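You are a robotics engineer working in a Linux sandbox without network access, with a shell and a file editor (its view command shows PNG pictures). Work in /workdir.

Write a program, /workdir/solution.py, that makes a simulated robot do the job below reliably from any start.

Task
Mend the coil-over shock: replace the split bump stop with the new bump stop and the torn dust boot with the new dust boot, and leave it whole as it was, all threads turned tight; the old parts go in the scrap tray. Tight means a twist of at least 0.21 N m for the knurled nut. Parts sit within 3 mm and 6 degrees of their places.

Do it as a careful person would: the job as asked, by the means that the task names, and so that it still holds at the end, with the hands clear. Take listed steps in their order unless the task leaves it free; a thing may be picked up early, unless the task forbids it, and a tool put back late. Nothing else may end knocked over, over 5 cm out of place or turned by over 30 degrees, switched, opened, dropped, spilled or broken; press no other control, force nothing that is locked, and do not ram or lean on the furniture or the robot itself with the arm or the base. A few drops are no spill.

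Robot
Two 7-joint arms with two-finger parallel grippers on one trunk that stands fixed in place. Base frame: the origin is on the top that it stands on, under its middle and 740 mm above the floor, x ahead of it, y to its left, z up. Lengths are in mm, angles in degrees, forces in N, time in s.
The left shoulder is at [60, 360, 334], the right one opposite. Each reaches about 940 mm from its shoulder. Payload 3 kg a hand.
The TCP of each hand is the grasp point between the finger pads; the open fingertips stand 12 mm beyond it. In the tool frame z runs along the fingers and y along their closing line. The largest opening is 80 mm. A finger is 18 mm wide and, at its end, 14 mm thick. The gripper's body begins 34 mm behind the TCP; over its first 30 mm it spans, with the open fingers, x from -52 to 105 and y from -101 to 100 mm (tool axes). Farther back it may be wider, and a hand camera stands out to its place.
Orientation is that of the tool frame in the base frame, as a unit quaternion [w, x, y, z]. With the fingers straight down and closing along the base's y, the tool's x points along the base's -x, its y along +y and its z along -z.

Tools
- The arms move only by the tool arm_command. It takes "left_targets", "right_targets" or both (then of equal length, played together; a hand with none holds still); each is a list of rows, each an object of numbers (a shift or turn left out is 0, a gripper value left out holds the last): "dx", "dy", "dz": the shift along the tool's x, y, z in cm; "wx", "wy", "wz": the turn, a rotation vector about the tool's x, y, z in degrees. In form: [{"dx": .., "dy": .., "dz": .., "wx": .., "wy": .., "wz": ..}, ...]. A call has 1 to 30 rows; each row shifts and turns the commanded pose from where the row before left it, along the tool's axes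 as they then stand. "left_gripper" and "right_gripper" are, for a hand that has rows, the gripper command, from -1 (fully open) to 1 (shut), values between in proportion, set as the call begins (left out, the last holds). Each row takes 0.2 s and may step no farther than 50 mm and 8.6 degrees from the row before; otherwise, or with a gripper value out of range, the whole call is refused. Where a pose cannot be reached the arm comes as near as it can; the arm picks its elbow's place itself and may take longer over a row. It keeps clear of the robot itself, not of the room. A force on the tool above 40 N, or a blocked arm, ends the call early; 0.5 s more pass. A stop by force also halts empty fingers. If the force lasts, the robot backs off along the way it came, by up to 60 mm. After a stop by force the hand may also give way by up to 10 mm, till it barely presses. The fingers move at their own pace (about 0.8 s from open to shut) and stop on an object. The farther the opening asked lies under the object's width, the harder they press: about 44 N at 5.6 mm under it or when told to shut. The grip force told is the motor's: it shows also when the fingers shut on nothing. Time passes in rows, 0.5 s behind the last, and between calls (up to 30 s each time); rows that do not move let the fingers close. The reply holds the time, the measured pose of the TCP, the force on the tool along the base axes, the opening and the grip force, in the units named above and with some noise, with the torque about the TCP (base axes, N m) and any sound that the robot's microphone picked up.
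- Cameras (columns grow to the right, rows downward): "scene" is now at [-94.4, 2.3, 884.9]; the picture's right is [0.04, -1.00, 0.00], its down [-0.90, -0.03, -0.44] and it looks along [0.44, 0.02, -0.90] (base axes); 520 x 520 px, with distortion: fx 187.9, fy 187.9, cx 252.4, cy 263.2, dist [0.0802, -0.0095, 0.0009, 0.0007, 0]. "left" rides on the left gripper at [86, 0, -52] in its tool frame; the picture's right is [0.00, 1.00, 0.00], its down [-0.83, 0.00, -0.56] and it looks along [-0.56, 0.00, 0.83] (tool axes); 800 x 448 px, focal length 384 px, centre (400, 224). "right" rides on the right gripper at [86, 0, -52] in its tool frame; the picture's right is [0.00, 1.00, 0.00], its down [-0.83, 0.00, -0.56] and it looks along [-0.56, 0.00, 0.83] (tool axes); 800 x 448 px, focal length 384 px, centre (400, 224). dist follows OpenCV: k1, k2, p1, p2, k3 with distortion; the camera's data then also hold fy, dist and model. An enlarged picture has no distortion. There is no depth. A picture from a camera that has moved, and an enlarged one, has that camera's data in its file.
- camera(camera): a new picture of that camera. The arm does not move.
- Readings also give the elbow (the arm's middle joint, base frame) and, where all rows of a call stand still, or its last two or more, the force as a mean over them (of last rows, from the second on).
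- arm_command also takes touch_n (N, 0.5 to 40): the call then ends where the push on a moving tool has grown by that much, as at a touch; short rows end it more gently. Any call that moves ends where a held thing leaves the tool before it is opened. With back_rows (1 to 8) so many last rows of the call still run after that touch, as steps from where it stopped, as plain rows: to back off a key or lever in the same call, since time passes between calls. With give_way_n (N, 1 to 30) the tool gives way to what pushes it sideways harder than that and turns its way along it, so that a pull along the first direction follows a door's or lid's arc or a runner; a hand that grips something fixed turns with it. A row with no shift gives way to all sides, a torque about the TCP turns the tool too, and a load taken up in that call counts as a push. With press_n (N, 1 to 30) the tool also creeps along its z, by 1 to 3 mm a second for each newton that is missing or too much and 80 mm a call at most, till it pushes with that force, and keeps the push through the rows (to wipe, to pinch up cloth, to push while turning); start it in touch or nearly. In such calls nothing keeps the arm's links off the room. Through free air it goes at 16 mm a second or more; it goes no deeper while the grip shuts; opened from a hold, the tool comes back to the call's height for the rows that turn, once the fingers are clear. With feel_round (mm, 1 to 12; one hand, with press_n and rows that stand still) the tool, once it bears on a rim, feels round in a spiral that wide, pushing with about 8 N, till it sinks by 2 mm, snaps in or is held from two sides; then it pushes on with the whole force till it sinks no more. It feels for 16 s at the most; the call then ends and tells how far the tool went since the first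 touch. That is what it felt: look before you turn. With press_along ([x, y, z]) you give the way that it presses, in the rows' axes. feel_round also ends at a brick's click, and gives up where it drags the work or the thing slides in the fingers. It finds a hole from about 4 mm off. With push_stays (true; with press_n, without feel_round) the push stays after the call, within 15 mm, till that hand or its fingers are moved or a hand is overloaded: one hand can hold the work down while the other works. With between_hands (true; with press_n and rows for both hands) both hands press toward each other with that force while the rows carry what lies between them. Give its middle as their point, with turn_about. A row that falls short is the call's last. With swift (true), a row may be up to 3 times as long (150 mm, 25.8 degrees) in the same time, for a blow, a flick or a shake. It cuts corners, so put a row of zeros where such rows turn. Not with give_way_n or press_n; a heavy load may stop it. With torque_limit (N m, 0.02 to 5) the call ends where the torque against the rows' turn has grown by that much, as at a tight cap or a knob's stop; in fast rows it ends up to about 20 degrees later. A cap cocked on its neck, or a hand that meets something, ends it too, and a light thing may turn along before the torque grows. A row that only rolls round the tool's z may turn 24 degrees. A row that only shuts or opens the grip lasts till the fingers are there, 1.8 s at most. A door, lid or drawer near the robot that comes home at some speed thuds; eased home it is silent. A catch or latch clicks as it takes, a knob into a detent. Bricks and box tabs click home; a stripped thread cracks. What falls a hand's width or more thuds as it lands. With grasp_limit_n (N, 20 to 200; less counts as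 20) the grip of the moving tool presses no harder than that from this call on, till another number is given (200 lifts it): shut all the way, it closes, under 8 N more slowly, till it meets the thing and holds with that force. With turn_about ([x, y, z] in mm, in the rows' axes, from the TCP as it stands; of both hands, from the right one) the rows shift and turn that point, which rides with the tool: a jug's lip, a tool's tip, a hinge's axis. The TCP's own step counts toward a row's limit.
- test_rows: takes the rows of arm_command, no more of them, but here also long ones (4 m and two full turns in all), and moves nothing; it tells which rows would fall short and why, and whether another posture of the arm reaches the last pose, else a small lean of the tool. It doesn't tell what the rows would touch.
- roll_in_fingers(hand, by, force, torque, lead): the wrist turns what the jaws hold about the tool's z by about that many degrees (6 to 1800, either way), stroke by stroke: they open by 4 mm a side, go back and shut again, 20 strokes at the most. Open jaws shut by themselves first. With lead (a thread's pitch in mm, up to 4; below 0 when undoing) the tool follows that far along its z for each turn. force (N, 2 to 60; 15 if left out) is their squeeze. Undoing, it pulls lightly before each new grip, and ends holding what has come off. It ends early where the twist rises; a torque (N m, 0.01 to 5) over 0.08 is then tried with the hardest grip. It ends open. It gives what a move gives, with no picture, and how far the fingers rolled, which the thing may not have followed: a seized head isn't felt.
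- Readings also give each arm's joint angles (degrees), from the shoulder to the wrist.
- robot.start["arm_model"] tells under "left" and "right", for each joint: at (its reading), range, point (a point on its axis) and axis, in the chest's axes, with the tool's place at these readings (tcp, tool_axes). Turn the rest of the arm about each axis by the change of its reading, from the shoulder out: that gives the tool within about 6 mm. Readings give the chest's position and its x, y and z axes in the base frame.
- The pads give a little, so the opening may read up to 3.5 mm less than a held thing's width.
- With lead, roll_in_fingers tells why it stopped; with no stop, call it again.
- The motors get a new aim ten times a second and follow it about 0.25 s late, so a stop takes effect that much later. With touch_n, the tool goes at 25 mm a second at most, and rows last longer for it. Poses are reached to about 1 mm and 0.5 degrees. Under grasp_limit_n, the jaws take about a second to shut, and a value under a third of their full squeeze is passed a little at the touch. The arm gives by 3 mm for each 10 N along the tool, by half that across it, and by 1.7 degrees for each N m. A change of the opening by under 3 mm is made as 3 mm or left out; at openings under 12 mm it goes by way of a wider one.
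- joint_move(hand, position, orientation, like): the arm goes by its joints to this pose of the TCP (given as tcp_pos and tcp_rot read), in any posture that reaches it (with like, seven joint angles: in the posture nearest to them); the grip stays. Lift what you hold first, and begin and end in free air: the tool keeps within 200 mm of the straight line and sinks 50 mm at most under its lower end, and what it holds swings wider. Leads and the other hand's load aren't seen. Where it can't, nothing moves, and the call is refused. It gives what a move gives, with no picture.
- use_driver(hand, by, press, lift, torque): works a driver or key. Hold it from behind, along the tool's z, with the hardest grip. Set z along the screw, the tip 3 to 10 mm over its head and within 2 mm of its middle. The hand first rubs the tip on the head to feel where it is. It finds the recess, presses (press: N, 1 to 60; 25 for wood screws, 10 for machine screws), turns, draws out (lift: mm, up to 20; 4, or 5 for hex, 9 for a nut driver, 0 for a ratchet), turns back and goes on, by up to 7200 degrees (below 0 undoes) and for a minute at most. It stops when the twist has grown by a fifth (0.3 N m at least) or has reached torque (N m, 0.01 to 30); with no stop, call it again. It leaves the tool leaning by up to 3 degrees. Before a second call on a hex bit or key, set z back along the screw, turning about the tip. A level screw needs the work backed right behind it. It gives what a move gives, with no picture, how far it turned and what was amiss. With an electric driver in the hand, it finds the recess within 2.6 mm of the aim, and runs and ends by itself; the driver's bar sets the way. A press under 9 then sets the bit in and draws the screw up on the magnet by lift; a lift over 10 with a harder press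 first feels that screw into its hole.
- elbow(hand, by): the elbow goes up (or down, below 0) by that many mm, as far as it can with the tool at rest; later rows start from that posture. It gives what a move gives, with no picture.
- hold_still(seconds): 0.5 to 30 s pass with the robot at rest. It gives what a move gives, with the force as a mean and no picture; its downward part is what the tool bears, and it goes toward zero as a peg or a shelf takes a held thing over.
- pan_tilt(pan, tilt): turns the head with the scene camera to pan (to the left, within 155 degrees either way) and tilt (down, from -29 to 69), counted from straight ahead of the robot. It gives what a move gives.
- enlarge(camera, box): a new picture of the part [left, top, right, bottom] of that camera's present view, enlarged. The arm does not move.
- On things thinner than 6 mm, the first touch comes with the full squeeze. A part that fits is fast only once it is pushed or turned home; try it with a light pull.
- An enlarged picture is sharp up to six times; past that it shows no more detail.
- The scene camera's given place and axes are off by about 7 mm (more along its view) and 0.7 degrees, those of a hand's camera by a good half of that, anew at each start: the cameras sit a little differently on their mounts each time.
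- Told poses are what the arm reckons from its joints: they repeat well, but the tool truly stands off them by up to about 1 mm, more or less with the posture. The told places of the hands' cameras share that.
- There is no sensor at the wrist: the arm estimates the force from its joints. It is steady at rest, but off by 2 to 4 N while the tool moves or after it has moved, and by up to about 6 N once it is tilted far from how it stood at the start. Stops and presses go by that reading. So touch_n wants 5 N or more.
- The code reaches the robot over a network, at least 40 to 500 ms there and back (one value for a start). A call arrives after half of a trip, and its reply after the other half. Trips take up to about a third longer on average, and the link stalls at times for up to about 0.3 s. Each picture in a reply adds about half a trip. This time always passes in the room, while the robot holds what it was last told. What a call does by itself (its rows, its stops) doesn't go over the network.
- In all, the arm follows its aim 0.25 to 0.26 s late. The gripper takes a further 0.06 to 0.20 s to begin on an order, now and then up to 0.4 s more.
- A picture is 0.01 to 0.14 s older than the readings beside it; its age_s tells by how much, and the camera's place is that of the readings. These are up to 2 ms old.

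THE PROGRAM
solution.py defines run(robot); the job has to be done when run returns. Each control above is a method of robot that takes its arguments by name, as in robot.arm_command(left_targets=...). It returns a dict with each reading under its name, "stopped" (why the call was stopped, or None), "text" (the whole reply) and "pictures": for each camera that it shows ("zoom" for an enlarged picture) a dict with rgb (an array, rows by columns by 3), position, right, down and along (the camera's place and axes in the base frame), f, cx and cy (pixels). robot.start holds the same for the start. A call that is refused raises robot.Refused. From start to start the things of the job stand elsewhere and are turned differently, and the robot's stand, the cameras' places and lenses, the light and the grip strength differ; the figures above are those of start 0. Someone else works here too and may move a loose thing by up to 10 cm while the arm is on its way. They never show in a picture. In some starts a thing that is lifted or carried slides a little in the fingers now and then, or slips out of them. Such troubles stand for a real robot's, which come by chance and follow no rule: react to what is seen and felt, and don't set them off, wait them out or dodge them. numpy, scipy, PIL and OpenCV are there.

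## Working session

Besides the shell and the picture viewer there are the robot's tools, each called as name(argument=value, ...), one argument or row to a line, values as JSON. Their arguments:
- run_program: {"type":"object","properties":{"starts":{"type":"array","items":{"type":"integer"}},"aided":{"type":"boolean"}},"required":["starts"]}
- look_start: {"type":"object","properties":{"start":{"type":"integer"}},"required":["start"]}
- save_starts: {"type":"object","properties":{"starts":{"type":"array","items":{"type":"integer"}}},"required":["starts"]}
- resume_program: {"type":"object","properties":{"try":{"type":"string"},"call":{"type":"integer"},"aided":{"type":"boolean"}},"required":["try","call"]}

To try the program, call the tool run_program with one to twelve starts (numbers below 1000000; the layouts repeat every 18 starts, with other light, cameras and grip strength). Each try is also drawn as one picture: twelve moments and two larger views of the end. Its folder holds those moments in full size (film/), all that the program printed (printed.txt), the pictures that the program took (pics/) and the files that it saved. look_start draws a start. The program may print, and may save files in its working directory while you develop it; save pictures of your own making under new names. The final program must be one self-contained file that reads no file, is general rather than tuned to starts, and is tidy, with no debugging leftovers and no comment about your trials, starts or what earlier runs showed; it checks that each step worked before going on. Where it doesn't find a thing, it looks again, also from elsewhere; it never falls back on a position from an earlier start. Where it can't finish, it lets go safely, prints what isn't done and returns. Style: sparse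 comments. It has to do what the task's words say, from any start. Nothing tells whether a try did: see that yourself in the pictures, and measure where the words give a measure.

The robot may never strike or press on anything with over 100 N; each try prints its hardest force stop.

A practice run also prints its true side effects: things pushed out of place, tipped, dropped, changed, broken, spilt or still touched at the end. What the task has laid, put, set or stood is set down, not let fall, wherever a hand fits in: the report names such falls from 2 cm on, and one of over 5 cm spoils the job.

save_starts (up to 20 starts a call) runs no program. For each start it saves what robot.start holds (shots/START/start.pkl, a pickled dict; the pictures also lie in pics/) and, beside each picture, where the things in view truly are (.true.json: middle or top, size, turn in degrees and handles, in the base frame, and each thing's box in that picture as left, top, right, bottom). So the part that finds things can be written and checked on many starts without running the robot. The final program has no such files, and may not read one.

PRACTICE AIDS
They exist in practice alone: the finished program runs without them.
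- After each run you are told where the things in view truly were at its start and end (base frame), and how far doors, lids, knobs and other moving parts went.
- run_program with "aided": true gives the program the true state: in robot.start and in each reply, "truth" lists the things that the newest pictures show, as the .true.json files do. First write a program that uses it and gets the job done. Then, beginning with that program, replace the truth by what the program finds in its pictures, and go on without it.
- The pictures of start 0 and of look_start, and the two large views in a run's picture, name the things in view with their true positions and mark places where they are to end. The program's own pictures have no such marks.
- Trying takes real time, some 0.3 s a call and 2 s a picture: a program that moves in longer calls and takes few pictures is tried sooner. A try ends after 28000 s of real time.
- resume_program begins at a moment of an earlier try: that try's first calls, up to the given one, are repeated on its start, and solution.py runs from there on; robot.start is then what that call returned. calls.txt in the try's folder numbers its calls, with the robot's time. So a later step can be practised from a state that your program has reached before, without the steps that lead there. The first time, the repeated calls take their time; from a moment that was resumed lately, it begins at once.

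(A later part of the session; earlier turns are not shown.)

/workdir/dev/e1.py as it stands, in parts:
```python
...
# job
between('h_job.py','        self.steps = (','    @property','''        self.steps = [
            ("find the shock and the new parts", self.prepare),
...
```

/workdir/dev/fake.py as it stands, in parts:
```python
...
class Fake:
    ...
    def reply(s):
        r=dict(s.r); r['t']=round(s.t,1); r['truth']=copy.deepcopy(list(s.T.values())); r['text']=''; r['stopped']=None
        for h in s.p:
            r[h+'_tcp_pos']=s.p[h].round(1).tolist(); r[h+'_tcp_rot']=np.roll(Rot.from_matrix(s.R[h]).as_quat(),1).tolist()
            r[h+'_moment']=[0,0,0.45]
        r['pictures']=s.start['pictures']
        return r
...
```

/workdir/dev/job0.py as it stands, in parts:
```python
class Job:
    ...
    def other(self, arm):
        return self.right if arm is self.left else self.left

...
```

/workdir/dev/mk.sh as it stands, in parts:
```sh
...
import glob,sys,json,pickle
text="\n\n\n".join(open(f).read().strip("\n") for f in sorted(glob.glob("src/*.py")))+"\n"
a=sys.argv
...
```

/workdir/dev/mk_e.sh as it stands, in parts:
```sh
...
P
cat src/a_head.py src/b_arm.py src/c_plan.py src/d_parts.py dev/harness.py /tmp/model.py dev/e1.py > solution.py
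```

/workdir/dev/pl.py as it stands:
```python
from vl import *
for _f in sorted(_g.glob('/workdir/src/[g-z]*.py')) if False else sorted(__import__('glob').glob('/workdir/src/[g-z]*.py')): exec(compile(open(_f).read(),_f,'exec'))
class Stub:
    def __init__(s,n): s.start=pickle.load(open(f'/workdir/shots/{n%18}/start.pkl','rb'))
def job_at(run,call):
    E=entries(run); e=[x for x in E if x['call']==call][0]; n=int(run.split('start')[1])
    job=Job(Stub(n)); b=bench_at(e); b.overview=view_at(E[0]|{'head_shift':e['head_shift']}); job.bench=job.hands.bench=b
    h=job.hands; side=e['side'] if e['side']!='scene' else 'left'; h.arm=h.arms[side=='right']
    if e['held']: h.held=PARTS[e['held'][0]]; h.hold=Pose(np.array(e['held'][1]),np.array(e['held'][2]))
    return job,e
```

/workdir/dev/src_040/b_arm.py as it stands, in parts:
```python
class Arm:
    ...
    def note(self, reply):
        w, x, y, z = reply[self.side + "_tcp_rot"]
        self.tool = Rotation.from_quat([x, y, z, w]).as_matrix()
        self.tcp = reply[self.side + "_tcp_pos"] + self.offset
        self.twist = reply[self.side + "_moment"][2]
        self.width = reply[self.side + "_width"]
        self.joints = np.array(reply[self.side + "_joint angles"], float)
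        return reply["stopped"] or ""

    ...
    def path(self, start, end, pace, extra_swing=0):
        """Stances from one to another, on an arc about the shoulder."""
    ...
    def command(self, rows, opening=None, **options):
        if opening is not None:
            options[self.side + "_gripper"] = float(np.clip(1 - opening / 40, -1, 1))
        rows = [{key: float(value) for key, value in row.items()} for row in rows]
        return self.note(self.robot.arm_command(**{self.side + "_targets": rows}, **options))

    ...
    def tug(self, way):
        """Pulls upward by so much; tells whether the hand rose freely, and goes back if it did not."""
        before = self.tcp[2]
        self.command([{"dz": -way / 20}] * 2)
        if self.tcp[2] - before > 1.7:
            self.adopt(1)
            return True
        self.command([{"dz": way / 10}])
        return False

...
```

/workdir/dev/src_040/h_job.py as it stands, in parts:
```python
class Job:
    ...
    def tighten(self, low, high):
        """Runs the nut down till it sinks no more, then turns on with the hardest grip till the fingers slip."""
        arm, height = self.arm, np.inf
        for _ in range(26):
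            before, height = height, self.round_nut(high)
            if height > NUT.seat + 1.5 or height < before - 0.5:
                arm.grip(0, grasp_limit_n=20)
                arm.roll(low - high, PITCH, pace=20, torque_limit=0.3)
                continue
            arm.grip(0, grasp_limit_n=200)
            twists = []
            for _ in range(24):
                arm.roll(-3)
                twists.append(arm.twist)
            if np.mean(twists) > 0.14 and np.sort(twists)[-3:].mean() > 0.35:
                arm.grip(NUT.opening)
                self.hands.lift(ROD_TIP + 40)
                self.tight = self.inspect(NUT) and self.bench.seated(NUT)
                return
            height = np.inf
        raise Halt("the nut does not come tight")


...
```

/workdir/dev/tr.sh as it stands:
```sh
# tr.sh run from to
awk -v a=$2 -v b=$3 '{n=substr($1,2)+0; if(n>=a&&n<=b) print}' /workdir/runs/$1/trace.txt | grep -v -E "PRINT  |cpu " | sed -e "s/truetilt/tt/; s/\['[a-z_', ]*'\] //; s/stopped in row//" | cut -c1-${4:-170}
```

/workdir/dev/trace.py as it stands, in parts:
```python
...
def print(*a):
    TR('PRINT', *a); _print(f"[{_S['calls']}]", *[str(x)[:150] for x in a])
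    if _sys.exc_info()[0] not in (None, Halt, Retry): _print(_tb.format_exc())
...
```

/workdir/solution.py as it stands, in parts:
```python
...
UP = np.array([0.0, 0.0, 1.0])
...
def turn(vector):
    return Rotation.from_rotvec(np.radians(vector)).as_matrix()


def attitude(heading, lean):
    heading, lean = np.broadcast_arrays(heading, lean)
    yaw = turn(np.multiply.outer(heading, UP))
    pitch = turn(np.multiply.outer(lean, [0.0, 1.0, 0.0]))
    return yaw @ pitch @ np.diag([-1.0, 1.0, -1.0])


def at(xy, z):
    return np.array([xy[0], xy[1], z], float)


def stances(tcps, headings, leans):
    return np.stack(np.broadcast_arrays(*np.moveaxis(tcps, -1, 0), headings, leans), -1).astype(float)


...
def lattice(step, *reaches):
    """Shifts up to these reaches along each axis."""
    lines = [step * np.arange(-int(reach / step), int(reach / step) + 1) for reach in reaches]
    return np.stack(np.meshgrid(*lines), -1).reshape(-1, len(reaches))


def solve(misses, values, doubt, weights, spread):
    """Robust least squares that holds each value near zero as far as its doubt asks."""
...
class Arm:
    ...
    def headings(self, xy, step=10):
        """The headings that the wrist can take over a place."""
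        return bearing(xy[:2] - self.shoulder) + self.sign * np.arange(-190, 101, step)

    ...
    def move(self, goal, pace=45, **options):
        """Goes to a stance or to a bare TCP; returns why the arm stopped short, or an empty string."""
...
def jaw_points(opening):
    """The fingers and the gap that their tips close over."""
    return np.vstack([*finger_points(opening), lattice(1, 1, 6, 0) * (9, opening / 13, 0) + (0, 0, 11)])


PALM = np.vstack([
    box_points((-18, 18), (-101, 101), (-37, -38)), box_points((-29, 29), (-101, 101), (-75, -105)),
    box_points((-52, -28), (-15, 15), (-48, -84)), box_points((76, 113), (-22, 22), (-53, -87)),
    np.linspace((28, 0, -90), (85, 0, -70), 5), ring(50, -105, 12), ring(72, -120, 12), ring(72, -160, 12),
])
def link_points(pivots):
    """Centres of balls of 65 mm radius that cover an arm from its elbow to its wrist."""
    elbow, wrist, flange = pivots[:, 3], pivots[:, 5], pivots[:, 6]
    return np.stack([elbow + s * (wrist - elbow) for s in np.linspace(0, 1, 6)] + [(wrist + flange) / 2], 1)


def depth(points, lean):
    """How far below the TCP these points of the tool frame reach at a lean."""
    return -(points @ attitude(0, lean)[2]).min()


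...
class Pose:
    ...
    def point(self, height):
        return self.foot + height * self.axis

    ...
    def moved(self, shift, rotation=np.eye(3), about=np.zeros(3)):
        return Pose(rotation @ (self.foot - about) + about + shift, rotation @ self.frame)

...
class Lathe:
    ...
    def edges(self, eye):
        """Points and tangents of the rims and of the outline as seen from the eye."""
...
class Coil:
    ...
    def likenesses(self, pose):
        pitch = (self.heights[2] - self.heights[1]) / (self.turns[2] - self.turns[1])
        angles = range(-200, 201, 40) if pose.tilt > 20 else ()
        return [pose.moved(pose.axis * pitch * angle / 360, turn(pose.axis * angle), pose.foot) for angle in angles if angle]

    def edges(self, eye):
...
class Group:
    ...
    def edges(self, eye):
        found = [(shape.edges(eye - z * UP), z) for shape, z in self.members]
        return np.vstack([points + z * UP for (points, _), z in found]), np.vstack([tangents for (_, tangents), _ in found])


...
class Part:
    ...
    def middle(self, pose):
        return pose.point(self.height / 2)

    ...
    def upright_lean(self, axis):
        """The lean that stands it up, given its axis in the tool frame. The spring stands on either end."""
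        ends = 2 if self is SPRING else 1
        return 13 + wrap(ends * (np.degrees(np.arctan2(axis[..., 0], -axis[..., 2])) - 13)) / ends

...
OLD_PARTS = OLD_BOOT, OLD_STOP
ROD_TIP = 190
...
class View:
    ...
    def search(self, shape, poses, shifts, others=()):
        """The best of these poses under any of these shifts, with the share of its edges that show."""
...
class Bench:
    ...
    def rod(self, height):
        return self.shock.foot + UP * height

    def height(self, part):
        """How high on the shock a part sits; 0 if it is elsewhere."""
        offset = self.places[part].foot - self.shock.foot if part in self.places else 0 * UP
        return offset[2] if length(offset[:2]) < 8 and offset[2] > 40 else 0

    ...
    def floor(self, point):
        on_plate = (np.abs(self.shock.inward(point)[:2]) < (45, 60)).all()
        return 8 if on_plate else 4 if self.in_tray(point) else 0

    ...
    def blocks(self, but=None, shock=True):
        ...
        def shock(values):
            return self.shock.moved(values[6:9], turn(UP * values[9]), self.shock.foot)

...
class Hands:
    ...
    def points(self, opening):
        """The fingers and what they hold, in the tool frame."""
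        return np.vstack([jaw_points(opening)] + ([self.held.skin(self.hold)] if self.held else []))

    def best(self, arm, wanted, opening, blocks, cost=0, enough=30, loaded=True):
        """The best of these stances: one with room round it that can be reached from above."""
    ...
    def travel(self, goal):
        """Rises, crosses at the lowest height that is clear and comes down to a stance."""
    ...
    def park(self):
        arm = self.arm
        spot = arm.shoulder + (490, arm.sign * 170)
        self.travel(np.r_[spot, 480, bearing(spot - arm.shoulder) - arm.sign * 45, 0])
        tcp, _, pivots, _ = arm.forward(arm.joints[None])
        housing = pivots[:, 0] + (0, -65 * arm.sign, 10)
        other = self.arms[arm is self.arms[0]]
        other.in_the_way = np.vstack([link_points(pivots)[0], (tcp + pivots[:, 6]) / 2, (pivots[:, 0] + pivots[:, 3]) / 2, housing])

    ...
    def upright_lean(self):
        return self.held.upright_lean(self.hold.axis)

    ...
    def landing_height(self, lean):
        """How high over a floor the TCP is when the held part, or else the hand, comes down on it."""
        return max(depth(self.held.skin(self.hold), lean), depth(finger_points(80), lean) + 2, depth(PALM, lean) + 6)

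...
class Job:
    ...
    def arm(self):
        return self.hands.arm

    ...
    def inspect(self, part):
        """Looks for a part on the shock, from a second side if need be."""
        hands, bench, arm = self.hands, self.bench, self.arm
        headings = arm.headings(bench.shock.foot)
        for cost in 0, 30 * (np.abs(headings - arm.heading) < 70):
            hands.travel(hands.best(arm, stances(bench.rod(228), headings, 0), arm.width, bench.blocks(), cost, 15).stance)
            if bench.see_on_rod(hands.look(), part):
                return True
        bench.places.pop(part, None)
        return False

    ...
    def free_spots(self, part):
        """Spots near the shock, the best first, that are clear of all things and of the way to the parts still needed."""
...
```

```bash
cd /workdir && python3 - <<'P'
import sys
sys.path.insert(0,'dev'); from ed import *
sub('b_arm.py','''        self.twist = reply[self.side + "_moment"][2]
''','''        self.load, self.twist = -reply[self.side + "_contact_force"][2], reply[self.side + "_moment"][2]
''')
sub('b_arm.py','''        before = self.tcp[2]
        self.command([{"dz": -way / 20}] * 2)
        if self.tcp[2] - before > 1.7:
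''','''        height, load = self.tcp[2], self.load
        self.command([{"dz": -way / 20}] * 2)
        if self.tcp[2] - height > 1.7 and self.load - load < 8:
''')
sub('h_job.py','''        arm, height = self.arm, np.inf
''','''        arm, height, firm_strokes = self.arm, np.inf, 0
''')
sub('h_job.py','''            if np.mean(twists) > 0.14 and np.sort(twists)[-3:].mean() > 0.35:
''','''            firm_strokes = firm_strokes + 1 if np.sort(twists)[-3:].mean() > 0.35 else 0
            if firm_strokes >= (1 if np.mean(twists) > 0.14 else 3):
''')
P
sh dev/mk.sh final; awk 'length>120 {print FNR": "$0}' solution.py
```

```text
1651 solution.py
88:         values = values - np.linalg.solve(weighted @ slopes + np.diag(doubt ** -2), weighted @ now + values / doubt ** 2)
439:         return [pose.moved(pose.axis * pitch * angle / 360, turn(pose.axis * angle), pose.foot) for angle in angles if angle]
482:         return np.vstack([points + z * UP for (points, _), z in found]), np.vstack([tangents for (_, tangents), _ in found])
562: OLD_BOOT = Part("torn dust boot", Lathe((0, 0), (19, 0), (29, 0), (29, 3), (22, 3), (22, 83.5), (20.7, 87), (7.8, 87), (0, 87)),
614:         rgb, shown = (cv2.resize(image, None, fx=factor, fy=factor, interpolation=cv2.INTER_AREA) for image in (self.rgb, self.open))
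822:         blocks = [part.block(pose) for part, pose in self.places.items() if part is not but and (shock or not self.height(part))]
1083:         other.in_the_way = np.vstack([link_points(pivots)[0], (tcp + pivots[:, 6]) / 2, (pivots[:, 0] + pivots[:, 3]) / 2, housing])
1123:             _, pose = view.search(part.shape, pivots, lattice(0.6 * wider, reach * wider, 1.2, reach * wider) @ arm.tool.T)
1156:         self.arm.move(at(self.arm.aim, max(self.arm.aim[2], ROD_TIP + 25 + depth(self.points(80), self.arm.lean))), touch_n=15)
1283:             hands.travel(hands.best(arm, stances(bench.rod(228), headings, 0), arm.width, bench.blocks(), cost, 15).stance)
1296:             option = max((hands.best(arm, stances(tcp, arm.headings(tcp), 25), 80, bench.blocks()) for arm in hands.arms), key=first)
1380:         """The grip in which a loose part goes onto the shock if there is room for it, else one to stand it elsewhere."""
1386:             options.append(hands.best(arm, stances(pose.point(part.grip), headings, part.lean), part.opening, blocks, cost))
1389:         return max(options, key=lambda option: option.score - 12 * (part in OLD_PARTS and option.arm is not self.tray_arm))
1392:         """Grips across a part's axis, also with the very fingertips, rated by how near to upright the hand can then turn it."""
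1399:         lowest = self.bench.floor(part.middle(pose)) + 2 + np.array([depth(jaw_points(0), lean) for lean in wanted[:, 4]])
1445:         """Spots near the shock, the best first, that are clear of all things and of the way to the parts still needed."""
1462:         hands, blocks, spots, upright = self.hands, self.bench.blocks(), self.free_spots(part), self.hands.upright_lean()
1464:                     if abs(lean - upright) < part.tipping and hands.landing_height(lean) - depth(part.skin(hands.hold), lean) < 14]
1533:         return np.r_[self.bench.rod(height + part.height / 2) - attitude(heading, part.lean) @ part.middle(hold), heading, part.lean]
```

```bash
cd /workdir && python3 - <<'P'
import sys,glob,os
def rep(a,b):
    hits=[f for f in glob.glob('src/*.py') if a in open(f).read()]
    assert len(hits)==1,(a,hits)
    s=open(hits[0]).read(); assert s.count(a)==1,a
    open(hits[0],'w').write(s.replace(a,b))
rep('''        values = values - np.linalg.solve(weighted @ slopes + np.diag(doubt ** -2), weighted @ now + values / doubt ** 2)
''','''        stiffness = weighted @ slopes + np.diag(doubt ** -2)
        values = values - np.linalg.solve(stiffness, weighted @ now + values / doubt ** 2)
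''')
rep('''        angles = range(-200, 201, 40) if pose.tilt > 20 else ()
        return [pose.moved(pose.axis * pitch * angle / 360, turn(pose.axis * angle), pose.foot) for angle in angles if angle]
''','''        angles = [angle for angle in range(-200, 201, 40) if angle and pose.tilt > 20]
        return [pose.moved(pose.axis * pitch * angle / 360, turn(pose.axis * angle), pose.foot) for angle in angles]
''')
rep('''        found = [(shape.edges(eye - z * UP), z) for shape, z in self.members]
        return np.vstack([points + z * UP for (points, _), z in found]), np.vstack([tangents for (_, tangents), _ in found])
''','''        points, tangents = zip(*(shape.edges(eye - z * UP) for shape, z in self.members))
        return np.vstack([own + z * UP for own, (_, z) in zip(points, self.members)]), np.vstack(tangents)
''')
rep('''(22, 3), (22, 83.5), (20.7, 87), (7.8, 87), (0, 87)),
''','''(22, 3), (22, 83.5), (20.7, 87),
                                        (7.8, 87), (0, 87)),
''')
rep('''interpolation=cv2.INTER_AREA) for image in (self.rgb, self.open))
''','''interpolation=cv2.INTER_AREA)
                      for image in (self.rgb, self.open))
''')
rep('''for part, pose in self.places.items() if part is not but and (shock or not self.height(part))]
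''','''for part, pose in self.places.items()
                  if part is not but and (shock or not self.height(part))]
''')
rep('''        other.in_the_way = np.vstack([link_points(pivots)[0], (tcp + pivots[:, 6]) / 2, (pivots[:, 0] + pivots[:, 3]) / 2, housing])
''','''        other.in_the_way = np.vstack([link_points(pivots)[0], hand, upper_arm, housing])
''')
rep('''        housing = pivots[:, 0] + (0, -65 * arm.sign, 10)
''','''        hand, upper_arm = (tcp + pivots[:, 6]) / 2, (pivots[:, 0] + pivots[:, 3]) / 2
        housing = pivots[:, 0] + (0, -65 * arm.sign, 10)
''')
rep('''            _, pose = view.search(part.shape, pivots, lattice(0.6 * wider, reach * wider, 1.2, reach * wider) @ arm.tool.T)
''','''            shifts = lattice(0.6 * wider, reach * wider, 1.2, reach * wider) @ arm.tool.T
            _, pose = view.search(part.shape, pivots, shifts)
''')
rep('''        self.arm.move(at(self.arm.aim, max(self.arm.aim[2], ROD_TIP + 25 + depth(self.points(80), self.arm.lean))), touch_n=15)
''','''        clear = ROD_TIP + 25 + depth(self.points(80), self.arm.lean)
        self.arm.move(at(self.arm.aim, max(self.arm.aim[2], clear)), touch_n=15)
''')
rep('''        headings = arm.headings(bench.shock.foot)
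        for cost in 0, 30 * (np.abs(headings - arm.heading) < 70):
            hands.travel(hands.best(arm, stances(bench.rod(228), headings, 0), arm.width, bench.blocks(), cost, 15).stance)
''','''        wanted = stances(bench.rod(228), arm.headings(bench.shock.foot), 0)
        for cost in 0, 30 * (np.abs(wanted[:, 3] - arm.heading) < 70):
            hands.travel(hands.best(arm, wanted, arm.width, bench.blocks(), cost, 15).stance)
''')
rep('''            option = max((hands.best(arm, stances(tcp, arm.headings(tcp), 25), 80, bench.blocks()) for arm in hands.arms), key=first)
''','''            options = [hands.best(arm, stances(tcp, arm.headings(tcp), 25), 80, bench.blocks()) for arm in hands.arms]
            option = max(options, key=first)
''')
rep('''"""The grip in which a loose part goes onto the shock if there is room for it, else one to stand it elsewhere."""''','''"""The grip that takes a loose part onto the shock if there is room for it, else one to stand it elsewhere."""''')
rep('''            options.append(hands.best(arm, stances(pose.point(part.grip), headings, part.lean), part.opening, blocks, cost))
''','''            wanted = stances(pose.point(part.grip), headings, part.lean)
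            options.append(hands.best(arm, wanted, part.opening, blocks, cost))
''')
rep('''        return max(options, key=lambda option: option.score - 12 * (part in OLD_PARTS and option.arm is not self.tray_arm))
''','''        favoured = [self.tray_arm] if part in OLD_PARTS else hands.arms
        return max(options, key=lambda option: option.score - 12 * (option.arm not in favoured))
''')
rep('''"""Grips across a part's axis, also with the very fingertips, rated by how near to upright the hand can then turn it."""''','''"""Grips across a part's axis, also with the fingertips, rated by how near to upright they can turn it."""''')
rep('''        lowest = self.bench.floor(part.middle(pose)) + 2 + np.array([depth(jaw_points(0), lean) for lean in wanted[:, 4]])
        lowest = np.maximum(lowest, [depth(PALM, lean) + 4 for lean in wanted[:, 4]])
''','''        floor = self.bench.floor(part.middle(pose))
        lowest = np.array([max(floor + 2 + depth(jaw_points(0), lean), 4 + depth(PALM, lean)) for lean in wanted[:, 4]])
''')
rep('''"""Spots near the shock, the best first, that are clear of all things and of the way to the parts still needed."""''','''"""Spots near the shock, best first, clear of all things and of the way to the parts still needed."""''')
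rep('''        hands, blocks, spots, upright = self.hands, self.bench.blocks(), self.free_spots(part), self.hands.upright_lean()
        standing = [lean for lean in np.unique(np.clip(upright, (-50, -35, -22), (70, 58, 48)))
                    if abs(lean - upright) < part.tipping and hands.landing_height(lean) - depth(part.skin(hands.hold), lean) < 14]
''','''        hands, blocks, spots = self.hands, self.bench.blocks(), self.free_spots(part)
        upright, skin = hands.upright_lean(), part.skin(hands.hold)
        standing = [lean for lean in np.unique(np.clip(upright, (-50, -35, -22), (70, 58, 48)))
                    if abs(lean - upright) < part.tipping and hands.landing_height(lean) - depth(skin, lean) < 14]
''')
rep('''        return np.r_[self.bench.rod(height + part.height / 2) - attitude(heading, part.lean) @ part.middle(hold), heading, part.lean]
''','''        tcp = self.bench.rod(height + part.height / 2) - attitude(heading, part.lean) @ part.middle(hold)
        return np.r_[tcp, heading, part.lean]
''')
P
sh dev/mk.sh final; awk 'length>120 {print FNR": "$0}' solution.py; diff dev/final_040.py solution.py | grep -c '^[<>]'; sh dev/mk.sh dev; timeout 500 python3 dev/dry.py 0 7 2>&1 | tail -30 | cut -c1-200
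```

```text
1663 solution.py
73
1744 solution.py
0 262 [35, 46, 28, 'right', (72, 12, 43), (67, 11, 29), ('r', 11, 9, 80), ('r', 17, 43, 87)]
7 396 [28, 25, 52, 'left', (110, 12, 43), (103, 11, 29), ('l', 19, 16, 104), ('l', 39, 43, 113)]
```

run_program(
  starts=[112,113,114,115,116,117,118,119,120,121,122,123],
  aided=true,
)

```text
start 112: the program ran to its end; ended at 1049 s after 665 calls; force stops 0; side effects: none; picture: runs/041_start112/film.png
truly, at the start (base frame, mm): new bump stop middle [457.0, 63.0, 13.0], turned 19.0 degrees; new dust boot middle [278.0, -192.0, 44.0], turned -31.0 degrees; coil spring middle [330.0, 0.0, 114.0], turned -90.0 degrees; spring top cap middle [330.0, 0.0, 169.0], turned -90.0 degrees; knurled nut middle [330.0, 0.0, 188.0], turned -90.0 degrees; torn dust boot middle [330.0, 0.0, 106.0], turned -90.0 degrees; w scrap top [433.0, 284.0, 4.0], turned -120.0 degrees; leaflet middle [601.0, -142.0, 133.0], turned -90.0 degrees
truly, at the end (base frame, mm): new dust boot middle [330.0, 0.0, 106.0], turned -30.0 degrees; coil spring middle [330.0, 0.0, 114.0], turned -91.0 degrees; spring top cap middle [330.0, 0.0, 168.0], turned -94.0 degrees; knurled nut middle [330.0, 0.0, 187.0], turned -58.0 degrees; split bump stop middle [453.0, 273.0, 17.0], turned -2.0 degrees; torn dust boot middle [386.0, 264.0, 48.0], turned -72.0 degrees
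[665] Done: the shock has its new bump stop and dust boot, and the old ones are in the scrap tray.
[665] calls 665 robot s 1045.6 cpu s 60

start 113: the program ran to its end; ended at 717 s after 464 calls; force stops 0; side effects: none; picture: runs/041_start113/film.png
truly, at the start (base frame, mm): new bump stop middle [214.0, -341.0, 13.0], turned -20.0 degrees; new dust boot middle [311.0, -220.0, 44.0], turned -64.0 degrees; coil spring middle [280.0, -50.0, 114.0], turned -90.0 degrees; spring top cap middle [280.0, -50.0, 169.0], turned -90.0 degrees; knurled nut middle [280.0, -50.0, 188.0], turned -90.0 degrees; w scrap top [225.0, 117.0, 4.0], turned -54.0 degrees; leaflet middle [525.0, -234.0, 133.0], turned -100.0 degrees
truly, at the end (base frame, mm): new dust boot middle [279.0, -50.0, 106.0], turned -61.0 degrees; coil spring middle [279.0, -49.0, 114.0], turned -91.0 degrees; spring top cap middle [280.0, -50.0, 168.0], turned -91.0 degrees; knurled nut middle [280.0, -50.0, 187.0], turned 162.0 degrees; split bump stop middle [245.0, 131.0, 17.0], turned -65.0 degrees; torn dust boot middle [176.0, 132.0, 48.0], turned -108.0 degrees; w scrap top [225.0, 117.0, 4.0], turned -54.0 degrees
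[464] Done: the shock has its new bump stop and dust boot, and the old ones are in the scrap tray.
[464] calls 464 robot s 715.2 cpu s 47

start 114: the program ran to its end; ended at 916 s after 458 calls; force stops 0; side effects: none; picture: runs/041_start114/film.png
truly, at the start (base frame, mm): new bump stop middle [416.0, -87.0, 13.0], turned 127.0 degrees; new dust boot middle [303.0, -270.0, 44.0], turned -110.0 degrees; coil spring middle [330.0, 0.0, 114.0], turned -90.0 degrees; spring top cap middle [330.0, 0.0, 169.0], turned -90.0 degrees; knurled nut middle [330.0, 0.0, 188.0], turned -90.0 degrees; torn dust boot middle [330.0, 0.0, 106.0], turned -90.0 degrees; w scrap top [241.0, 262.0, 4.0], turned -91.0 degrees; leaflet middle [596.0, -250.0, 133.0], turned -86.0 degrees
truly, at the end (base frame, mm): new dust boot middle [330.0, 0.0, 105.0], turned -110.0 degrees; coil spring middle [330.0, 0.0, 114.0], turned -90.0 degrees; spring top cap middle [330.0, 0.0, 168.0], turned -97.0 degrees; knurled nut middle [330.0, 0.0, 187.0], turned -44.0 degrees; split bump stop middle [265.0, 262.0, 17.0], turned -112.0 degrees; torn dust boot middle [211.0, 223.0, 48.0], turned -89.0 degrees
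[458] Done: the shock has its new bump stop and dust boot, and the old ones are in the scrap tray.
[458] calls 458 robot s 910.8 cpu s 57

start 115: the program ran to its end; ended at 914 s after 479 calls; force stops 0; side effects: none; picture: runs/041_start115/film.png
truly, at the start (base frame, mm): new bump stop middle [295.0, -267.0, 13.0], turned 86.0 degrees; new dust boot middle [376.0, -211.0, 44.0], turned -62.0 degrees; coil spring middle [330.0, 0.0, 114.0], turned -90.0 degrees; spring top cap middle [330.0, 0.0, 169.0], turned -90.0 degrees; knurled nut middle [330.0, 0.0, 188.0], turned -90.0 degrees; torn dust boot middle [330.0, 0.0, 106.0], turned -90.0 degrees; w scrap top [450.0, 291.0, 4.0], turned -130.0 degrees; leaflet middle [603.0, -178.0, 133.0], turned -92.0 degrees; scrap tray middle [450.0, 291.0, 18.0], turned -130.0 degrees
truly, at the end (base frame, mm): new dust boot middle [330.0, 0.0, 106.0], turned -59.0 degrees; coil spring middle [330.0, 0.0, 114.0], turned -91.0 degrees; spring top cap middle [330.0, 0.0, 168.0], turned -86.0 degrees; knurled nut middle [330.0, 0.0, 187.0], turned 30.0 degrees; split bump stop middle [467.0, 272.0, 17.0], turned -88.0 degrees; torn dust boot middle [401.0, 281.0, 48.0], turned -88.0 degrees
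[479] Done: the shock has its new bump stop and dust boot, and the old ones are in the scrap tray.
[479] calls 479 robot s 909.0 cpu s 67

start 116: the program ran to its end; ended at 776 s after 455 calls; force stops 0; side effects: none; picture: runs/041_start116/film.png
truly, at the start (base frame, mm): new bump stop middle [426.0, -296.0, 13.0], turned -108.0 degrees; new dust boot middle [376.0, -146.0, 44.0], turned 48.0 degrees; coil spring middle [330.0, 0.0, 114.0], turned -90.0 degrees; spring top cap middle [330.0, 0.0, 169.0], turned -90.0 degrees; knurled nut middle [330.0, 0.0, 188.0], turned -90.0 degrees; torn dust boot middle [330.0, 0.0, 106.0], turned -90.0 degrees; w scrap top [362.0, 304.0, 4.0], turned -108.0 degrees; leaflet middle [586.0, -95.0, 133.0], turned -93.0 degrees
truly, at the end (base frame, mm): new dust boot middle [330.0, 0.0, 106.0], turned 47.0 degrees; coil spring middle [330.0, -1.0, 114.0], turned -90.0 degrees; spring top cap middle [330.0, 0.0, 168.0], turned -91.0 degrees; knurled nut middle [330.0, 0.0, 187.0], turned -55.0 degrees; split bump stop middle [386.0, 297.0, 17.0], turned -19.0 degrees; torn dust boot middle [316.0, 275.0, 48.0], turned -55.0 degrees
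[455] Done: the shock has its new bump stop and dust boot, and the old ones are in the scrap tray.
[455] calls 455 robot s 772.4 cpu s 40

start 117: the program ran to its end; ended at 1158 s after 844 calls; force stops 0; side effects: none; picture: runs/041_start117/film.png
truly, at the start (base frame, mm): new bump stop middle [465.0, -147.0, 13.0], turned -26.0 degrees; new dust boot middle [340.0, -341.0, 44.0], turned -3.0 degrees; coil spring middle [330.0, -100.0, 114.0], turned -90.0 degrees; spring top cap middle [330.0, -100.0, 169.0], turned -90.0 degrees; knurled nut middle [330.0, -100.0, 188.0], turned -90.0 degrees; torn dust boot middle [330.0, -100.0, 106.0], turned -90.0 degrees; w scrap top [271.0, 207.0, 4.0], turned -100.0 degrees; leaflet middle [614.0, -350.0, 133.0], turned -90.0 degrees
truly, at the end (base frame, mm): new dust boot middle [330.0, -100.0, 106.0], turned -13.0 degrees; coil spring middle [330.0, -101.0, 114.0], turned -93.0 degrees; spring top cap middle [330.0, -100.0, 168.0], turned -93.0 degrees; knurled nut middle [330.0, -100.0, 187.0], turned -21.0 degrees; split bump stop middle [294.0, 203.0, 17.0], turned -115.0 degrees; torn dust boot middle [234.0, 172.0, 48.0], turned -93.0 degrees; leaflet middle [614.0, -350.0, 133.0], turned -90.0 degrees
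[109] Trying again to take off the knurled nut: it slipped out of the fingers
[250] Trying again to fit the new bump stop: the fingers met something
[259] Trying again to fit the new bump stop: the hand met something
[355] Trying again to fit the coil spring: the hand fell short
[366] Trying again to fit the coil spring: the hand fell short
[378] Trying again to fit the coil spring: the hand fell short
[390] Trying again to fit the coil spring: the hand fell short
[402] Trying again to fit the coil spring: the hand fell short
[413] Trying again to fit the coil spring: the hand fell short
[844] Done: the shock has its new bump stop and dust boot, and the old ones are in the scrap tray.
[844] calls 844 robot s 1156.1 cpu s 86

start 118: the program ran to its end; ended at 821 s after 484 calls; force stops 0; side effects: none; picture: runs/041_start118/film.png
truly, at the start (base frame, mm): new bump stop middle [322.0, -408.0, 13.0], turned 90.0 degrees; new dust boot middle [311.0, -123.0, 44.0], turned 152.0 degrees; coil spring middle [330.0, 0.0, 114.0], turned -90.0 degrees; spring top cap middle [330.0, 0.0, 169.0], turned -90.0 degrees; knurled nut middle [330.0, 0.0, 188.0], turned -90.0 degrees; torn dust boot middle [330.0, 0.0, 106.0], turned -90.0 degrees; w scrap top [256.0, 235.0, 4.0], turned -60.0 degrees; leaflet middle [536.0, -269.0, 133.0], turned -102.0 degrees
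truly, at the end (base frame, mm): new dust boot middle [329.0, 0.0, 106.0], turned 149.0 degrees; coil spring middle [330.0, -1.0, 114.0], turned -91.0 degrees; spring top cap middle [330.0, 1.0, 168.0], turned -90.0 degrees; knurled nut middle [330.0, 0.0, 187.0], turned 128.0 degrees; split bump stop middle [263.0, 271.0, 17.0], turned -88.0 degrees; torn dust boot middle [247.0, 185.0, 48.0], turned -92.0 degrees; w scrap top [256.0, 235.0, 4.0], turned -60.0 degrees
[484] Done: the shock has its new bump stop and dust boot, and the old ones are in the scrap tray.
[484] calls 484 robot s 817.1 cpu s 54

start 119: the program ran to its end; ended at 888 s after 514 calls; force stops 0; side effects: none; picture: runs/041_start119/film.png
truly, at the start (base frame, mm): new bump stop middle [426.0, 144.0, 13.0], turned -11.0 degrees; new dust boot middle [329.0, -145.0, 44.0], turned -166.0 degrees; coil spring middle [330.0, 100.0, 114.0], turned -90.0 degrees; spring top cap middle [330.0, 100.0, 169.0], turned -90.0 degrees; knurled nut middle [330.0, 100.0, 188.0], turned -90.0 degrees; torn dust boot middle [330.0, 100.0, 106.0], turned -90.0 degrees; w scrap top [343.0, 288.0, 4.0], turned -98.0 degrees; leaflet middle [573.0, -95.0, 133.0], turned -87.0 degrees
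truly, at the end (base frame, mm): new dust boot middle [329.0, 100.0, 106.0], turned -158.0 degrees; coil spring middle [330.0, 100.0, 114.0], turned -91.0 degrees; spring top cap middle [330.0, 101.0, 168.0], turned -92.0 degrees; knurled nut middle [330.0, 100.0, 187.0], turned -50.0 degrees; split bump stop middle [371.0, 311.0, 17.0], turned -64.0 degrees; torn dust boot middle [308.0, 249.0, 48.0], turned 15.0 degrees
[248] Trying again to fit the new bump stop: the fingers met something
[514] Done: the shock has its new bump stop and dust boot, and the old ones are in the scrap tray.
[514] calls 514 robot s 884.7 cpu s 78

start 120: the program ran to its end; ended at 752 s after 449 calls; force stops 0; side effects: none; picture: runs/041_start120/film.png
truly, at the start (base frame, mm): new bump stop middle [293.0, -82.0, 13.0], turned 116.0 degrees; new dust boot middle [151.0, 28.0, 44.0], turned 71.0 degrees; coil spring middle [330.0, 100.0, 114.0], turned -90.0 degrees; spring top cap middle [330.0, 100.0, 169.0], turned -90.0 degrees; knurled nut middle [330.0, 100.0, 188.0], turned -90.0 degrees; torn dust boot middle [330.0, 100.0, 106.0], turned -90.0 degrees; w scrap top [387.0, 397.0, 4.0], turned -105.0 degrees; leaflet middle [603.0, -7.0, 133.0], turned -89.0 degrees; scrap tray middle [387.0, 397.0, 18.0], turned -105.0 degrees
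truly, at the end (base frame, mm): new dust boot middle [330.0, 100.0, 106.0], turned 69.0 degrees; coil spring middle [331.0, 100.0, 114.0], turned -90.0 degrees; spring top cap middle [330.0, 100.0, 168.0], turned -116.0 degrees; knurled nut middle [330.0, 100.0, 187.0], turned 71.0 degrees; split bump stop middle [417.0, 415.0, 17.0], turned -90.0 degrees; torn dust boot middle [343.0, 365.0, 48.0], turned -99.0 degrees
[106]    [106] heard: thud
[107] Trying again to take off the knurled nut: it slipped out of the fingers
[122] Trying again to take off the spring top cap: it slipped out of the fingers
[449] Done: the shock has its new bump stop and dust boot, and the old ones are in the scrap tray.
[449] calls 449 robot s 749.2 cpu s 41

start 121: the program ran to its end; ended at 1100 s after 625 calls; force stops 4, the hardest at 94 N; side effects: none; picture: runs/041_start121/film.png
truly, at the start (base frame, mm): new bump stop middle [416.0, -55.0, 13.0], turned 105.0 degrees; new dust boot middle [247.0, 119.0, 44.0], turned -6.0 degrees; coil spring middle [330.0, 50.0, 114.0], turned -90.0 degrees; spring top cap middle [330.0, 50.0, 169.0], turned -90.0 degrees; knurled nut middle [330.0, 50.0, 188.0], turned -90.0 degrees; torn dust boot middle [330.0, 50.0, 106.0], turned -90.0 degrees; w scrap top [304.0, 252.0, 4.0], turned -90.0 degrees; leaflet middle [599.0, -211.0, 133.0], turned -90.0 degrees
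truly, at the end (base frame, mm): new dust boot middle [330.0, 51.0, 106.0], turned -7.0 degrees; coil spring middle [330.0, 51.0, 114.0], turned 23.0 degrees; spring top cap middle [330.0, 51.0, 168.0], turned 151.0 degrees; knurled nut middle [330.0, 50.0, 187.0], turned -49.0 degrees; split bump stop middle [327.0, 253.0, 17.0], turned -148.0 degrees; torn dust boot middle [275.0, 211.0, 48.0], turned -127.0 degrees
[131]    [131] heard: thud
[132] Trying again to take off the spring top cap: it slipped out of the fingers
[137] Trying again to take off the spring top cap: the hand met something
[143] Trying again to take off the spring top cap: the hand met something
[147] Trying again to take off the spring top cap: the hand met something
[151] Trying again to take off the spring top cap: the hand met something
[352]    [352] heard: thud
[353] Trying again to fit the coil spring: it slipped out of the fingers
[381] Trying again to fit the coil spring: the fingers met something
[395] Trying again to fit the coil spring: the hand met something
[625] Done: the shock has its new bump stop and dust boot, and the old ones are in the scrap tray.
[625] calls 625 robot s 1097.8 cpu s 200

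start 122: the program ran to its end; ended at 972 s after 513 calls; force stops 0; side effects: none; picture: runs/041_start122/film.png
truly, at the start (base frame, mm): new bump stop middle [222.0, 42.0, 13.0], turned -62.0 degrees; new dust boot middle [232.0, -94.0, 44.0], turned -101.0 degrees; coil spring middle [330.0, 100.0, 114.0], turned -90.0 degrees; spring top cap middle [330.0, 100.0, 169.0], turned -90.0 degrees; knurled nut middle [330.0, 100.0, 188.0], turned -90.0 degrees; torn dust boot middle [330.0, 100.0, 106.0], turned -90.0 degrees; w scrap top [403.0, 284.0, 4.0], turned -126.0 degrees; leaflet middle [582.0, -94.0, 133.0], turned -93.0 degrees; scrap tray middle [403.0, 284.0, 18.0], turned -126.0 degrees
truly, at the end (base frame, mm): new dust boot middle [330.0, 100.0, 106.0], turned -104.0 degrees; coil spring middle [330.0, 100.0, 114.0], turned -90.0 degrees; spring top cap middle [331.0, 100.0, 168.0], turned -91.0 degrees; knurled nut middle [330.0, 100.0, 187.0], turned -36.0 degrees; split bump stop middle [407.0, 249.0, 17.0], turned -99.0 degrees; torn dust boot middle [350.0, 268.0, 48.0], turned -93.0 degrees; w scrap top [403.0, 284.0, 4.0], turned -126.0 degrees
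[513] Done: the shock has its new bump stop and dust boot, and the old ones are in the scrap tray.
[513] calls 513 robot s 965.7 cpu s 59

start 123: the program ran to its end; ended at 764 s after 442 calls; force stops 0; side effects: none; picture: runs/041_start123/film.png
truly, at the start (base frame, mm): new bump stop middle [248.0, -112.0, 13.0], turned -60.0 degrees; new dust boot middle [464.0, 35.0, 44.0], turned -88.0 degrees; coil spring middle [280.0, 0.0, 114.0], turned -90.0 degrees; spring top cap middle [280.0, 0.0, 169.0], turned -90.0 degrees; knurled nut middle [280.0, 0.0, 188.0], turned -90.0 degrees; torn dust boot middle [280.0, 0.0, 106.0], turned -90.0 degrees; w scrap top [191.0, 193.0, 4.0], turned -118.0 degrees; leaflet middle [551.0, -252.0, 133.0], turned -89.0 degrees
truly, at the end (base frame, mm): new dust boot middle [280.0, 0.0, 106.0], turned -108.0 degrees; coil spring middle [280.0, -1.0, 114.0], turned -90.0 degrees; spring top cap middle [280.0, -1.0, 168.0], turned -94.0 degrees; knurled nut middle [280.0, 0.0, 187.0], turned -46.0 degrees; split bump stop middle [243.0, 197.0, 17.0], turned -117.0 degrees; torn dust boot middle [171.0, 157.0, 48.0], turned -121.0 degrees
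[442] Done: the shock has its new bump stop and dust boot, and the old ones are in the scrap tray.
[442] calls 442 robot s 761.2 cpu s 39
```

```bash
cd /workdir; sh dev/tr.sh 041_start121 120 165 190; python3 - <<'P'
import json,numpy as np
L=[json.loads(l) for l in open('runs/041_start121/log.jsonl')]
for d in L:
    if d['kind']=='call' and 128<=d['call']<=156:
        s='right' if any(k.startswith('right') for k in d['args']) else 'left'
        print(d['call'],d['name'][:6],d['where'][-32:],s[0],d[s+'_tcp_pos'],d[s+'_contact_force'],d[s+'_width'],(d['stopped'] or '')[:110], [t for t in d['text'] if 'heard' in t])
P
```

```text
[122 211s]   see spring top cap 0.71 OK at [331.1, 50.5, 168.9] tilt 0 err [1.1, 0.5, -0.1] tt 0
[127 218s]   hold spring top cap w 56.8 [1.07, -0.03, 7.16] lean 0.06 at [331.5, 50.7, 169.2] tilt 0 err [1.5, 0.7, 0.2] tt 0
[129 221s]   hold spring top cap w 56.8 [1.0, -0.05, 7.18] lean 0.17 at [332.1, 50.7, 216.5] tilt 0 err [1.1, 0.7, 0.5] tt 0
[129 221s] set_down spring top cap
[129 221s]   choose_grip new dust boot right [248.76, 119.48, 72.99, 73.51, 43.0] room 21.84 open 66
[129 221s]   choose_grip new bump stop left [413.22, -53.96, 19.0, -89.53, 42.0] room 31.11 open 54
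[129 221s]   choose_grip knurled nut left [511.22, 125.33, 13.53, -217.48, 0.0] room 36.54 open 52
[129 221s]   choose_spot spring top cap left [271.9, -143.58, 17.69, 32.72, 0.17] room 31.92 open 68.5
[131 227s] stop:  19 (left hand): the held thing left the tool; the comma | set_aside/set_down/travel/go/move
[131 227s] heard: thud
[132 227s] PRINT Trying again to take off the spring top cap: it slipped out of the fingers
[134 230s] ===== take off the spring top cap
[134 230s] find spring top cap
[135 230s]   see spring top cap 0.43 OK at [671.0, -391.5, 28.8] tilt 65 err [343.0, -349.5, 17.8] tt 0
[135 230s] pick_up spring top cap
[135 230s]   choose_grip spring top cap right [670.9, -391.94, 28.54, 81.16, 44.0] room 97.45 open 79.5
[135 230s] use right
[137 244s] stop:  10 (right hand): the force on the tool passed its limit | pick_up/travel/go/move
[137 244s] PRINT Trying again to take off the spring top cap: the hand met something
[139 245s] ===== take off the spring top cap
[139 245s] find spring top cap
[140 245s]   see spring top cap 0.44 OK at [607.4, -283.3, 29.3] tilt 97 err [279.4, -241.3, 18.3] tt 0
[140 245s] pick_up spring top cap
[140 245s]   choose_grip spring top cap right [606.93, -283.25, 29.37, 178.15, -33.0] room 49.08 open 79.5
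[143 259s] stop:  1 (right hand): the force on the tool passed its limit  | pick_up/travel/go/move
[143 259s] PRINT Trying again to take off the spring top cap: the hand met something
[145 260s] ===== take off the spring top cap
[145 260s] find spring top cap
[146 260s]   see spring top cap 0.22 NO at [336.8, -245.3, 29.7] tilt 100 err [32.8, -206.3, 18.7] tt 0
[146 260s] inspect spring top cap
[147 268s] stop:  6 (right hand): the force on the tool passed its limit  | find/inspect/travel/go/move
[147 268s] PRINT Trying again to take off the spring top cap: the hand met something
[149 269s] ===== take off the spring top cap
[149 269s] find spring top cap
[150 269s]   see spring top cap 0.2 NO at [173.5, 301.8, 14.2] tilt 165 err [-120.5, 342.8, 3.2] tt 0
[150 269s] inspect spring top cap
[151 276s] stop:  5 (right hand): the force on the tool passed its limit  | find/inspect/travel/go/move
[151 276s] PRINT Trying again to take off the spring top cap: the hand met something
[153 278s] ===== take off the spring top cap
[153 278s] find spring top cap
[154 278s]   see spring top cap 0.2 NO at [175.9, -37.7, 28.0] tilt 70 err [-118.1, 3.3, 17.0] tt 0
[154 278s] inspect spring top cap
[156 286s]   see spring top cap 0.2 NO at [329.8, 49.7, 166.3] tilt 0 err [35.8, 90.7, 155.3] tt 0
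[158 289s]   see spring top cap 0.21 NO at [330.0, 49.6, 165.5] tilt 0 err [36.0, 90.6, 154.5] tt 0
[159 289s]   see spring top cap 0.63 OK at [294.4, -41.4, 10.5] tilt 0 err [0.4, -0.4, -0.5] tt 0
[159 289s] ===== take off the coil spring
[159 289s] take_off coil spring
[160 290s] inspect coil spring
[161 290s]   see coil spring 0.51 OK at [329.9, 49.8, 113.5] tilt 0 err [-0.1, -0.2, -0.5] tt 0
128 arm_co take_off/lift/move l [330.1, 51.0, 222.8] [0.3, 2.1, -2.3] 56.8  []
129 camera take_off/check_hold l None None None  []
130 arm_co et_aside/set_down/travel/go/move l [330.3, 51.1, 231.7] [-1.7, 2.0, -3.4] 56.8  []
131 arm_co et_aside/set_down/travel/go/move l [309.2, -57.7, 231.4] [-0.7, -0.4, -0.2] 17.0 stopped in row 19 (left hand): the held thing left the tool; the commanded pose is now the measured one ['heard: thud']
132 camera de/set_down/travel/go/check_hold l None None None  []
133 arm_co back_off/grip l [309.2, -57.9, 231.2] [-0.9, -0.8, 0.0] 52.2  []
134 arm_co back_off/move l [309.1, -57.7, 231.1] [-0.1, -0.3, -0.1] 52.2  []
135 camera find l None None None  []
136 arm_co pick_up/use/park/travel/go/move l [548.1, 529.9, 479.4] [0.2, 0.4, -2.3] 52.2  []
137 arm_co pick_up/travel/go/move r [659.6, -409.5, 247.9] [0.1, 1.9, 2.1] 80.0 stopped in row 10 (right hand): the force on the tool passed its limit at 94 N (the readings are from after th []
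138 arm_co back_off/grip r [659.4, -410.6, 248.3] [-0.5, 1.9, 1.3] 80.0  []
139 arm_co back_off/move r [659.6, -410.2, 248.2] [-0.8, 2.2, 0.6] 80.0  []
140 camera find l None None None  []
141 arm_co pick_up/travel/go/move r [611.0, -287.2, 231.4] [1.2, -8.0, 33.1] 80.0  []
142 hold_s pick_up/travel/go/move l [547.7, 530.2, 479.5] [0.4, 0.2, -2.3] 52.2  []
143 arm_co pick_up/travel/go/move r [611.5, -287.0, 231.4] [-0.2, 1.8, 5.0] 80.0 stopped in row 1 (right hand): the force on the tool passed its limit at 48 N (the readings are from after the []
144 arm_co back_off/grip r [611.5, -287.0, 231.4] [0.2, 1.2, 4.6] 80.0  []
145 arm_co back_off/move r [611.0, -286.9, 231.3] [0.6, 1.9, 2.1] 80.0  []
146 camera find l None None None  []
147 arm_co find/inspect/travel/go/move r [549.3, -147.0, 231.4] [0.2, 2.0, 0.5] 80.0 stopped in row 6 (right hand): the force on the tool passed its limit at 58 N (the readings are from after the []
148 arm_co back_off/grip r [550.1, -147.5, 231.5] [-0.1, 1.6, 0.6] 80.0  []
149 arm_co back_off/move r [550.4, -147.6, 231.5] [0.1, 1.7, 0.6] 80.0  []
150 camera find l None None None  []
151 arm_co find/inspect/travel/go/move r [488.1, -65.0, 231.3] [-0.7, 2.4, 1.3] 80.0 stopped in row 5 (right hand): the force on the tool passed its limit at 40 N (the readings are from after the []
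152 arm_co back_off/grip r [488.4, -65.4, 231.3] [-0.3, 2.3, -0.2] 80.0  []
153 arm_co back_off/move r [488.3, -65.3, 231.3] [-0.4, 2.3, -0.4] 80.0  []
154 camera find l None None None  []
155 arm_co find/inspect/travel/go/move r [329.7, 49.8, 228.0] [0.1, 1.8, 0.4] 80.0  []
156 camera find/inspect l None None None  []
```

```bash
cd /workdir && python3 - <<'P'
import json,glob,re,numpy as np
for run in sorted(glob.glob('runs/03[6-9]_*')+glob.glob('runs/041_*')):
    try: L=[json.loads(l) for l in open(run+'/log.jsonl')]
    except Exception as e: continue
    P=[d for d in L if d['kind']=='pic' and d['leaflet']]
    if not P: continue
    T=[t for d in L if d.get('truth') for t in d['truth'] if t['name']=='leaflet']
    if not T: continue
    t=T[0]; f,fr=P[-1]['leaflet']; fr=np.array(fr); yaw=np.degrees(np.arctan2(fr[1,0],fr[0,0]))
    e=np.array(f[:2])-t['centre'][:2]; ey=yaw-t['yaw']-90
    if np.abs(e).max()>6 or abs(ey)>1.5: print(run,np.round(e,1),round(ey,1))
P
grep survey runs/041_start121/trace.txt; ls runs/041_start121/pics | head -12
```

```text
runs/037_start25 [-9.6  1.7] 0.2
runs/037_start26 [-6.6 -2.1] -1.4
runs/038_start40 [-12.1  -2.6] -0.1
runs/038_start42 [-10.2  -0.8] -0.5
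runs/038_start50 [-15.4   9.8] -0.7
runs/038_start53 [-6.4 -0.3] -0.4
runs/039_start57 [8.9 0.4] 1.6
runs/039_start63 [-10.6   3. ] 0.4
runs/039_start67 [-4.8 -1. ] -1.8
runs/039_start70 [ 8.4 -2.6] -0.3
runs/041_start112 [-7.3 -0.3] 0.2
runs/041_start113 [9.3 0. ] -0.5
runs/041_start117 [-13.2  12.8] 0.3
runs/041_start118 [8. 1.] 0.5
runs/041_start119 [ 3.2 -9.8] 0.0
runs/041_start121 [-589.3  447.7] -0.2
runs/041_start122 [-10.7  -0.1] -0.6
[3 5s] survey [321.57, 65.89, 0.01] -0.64 [297.32, 265.51, -0.0] 89.45 [0.21, 251.79, -0.0] -0.19
000_left.json
000_left.png
000_right.json
000_right.png
000_scene.json
000_scene.png
004_zoom.json
004_zoom.png
010_right.json
010_right.png
012_right.json
012_right.png
```

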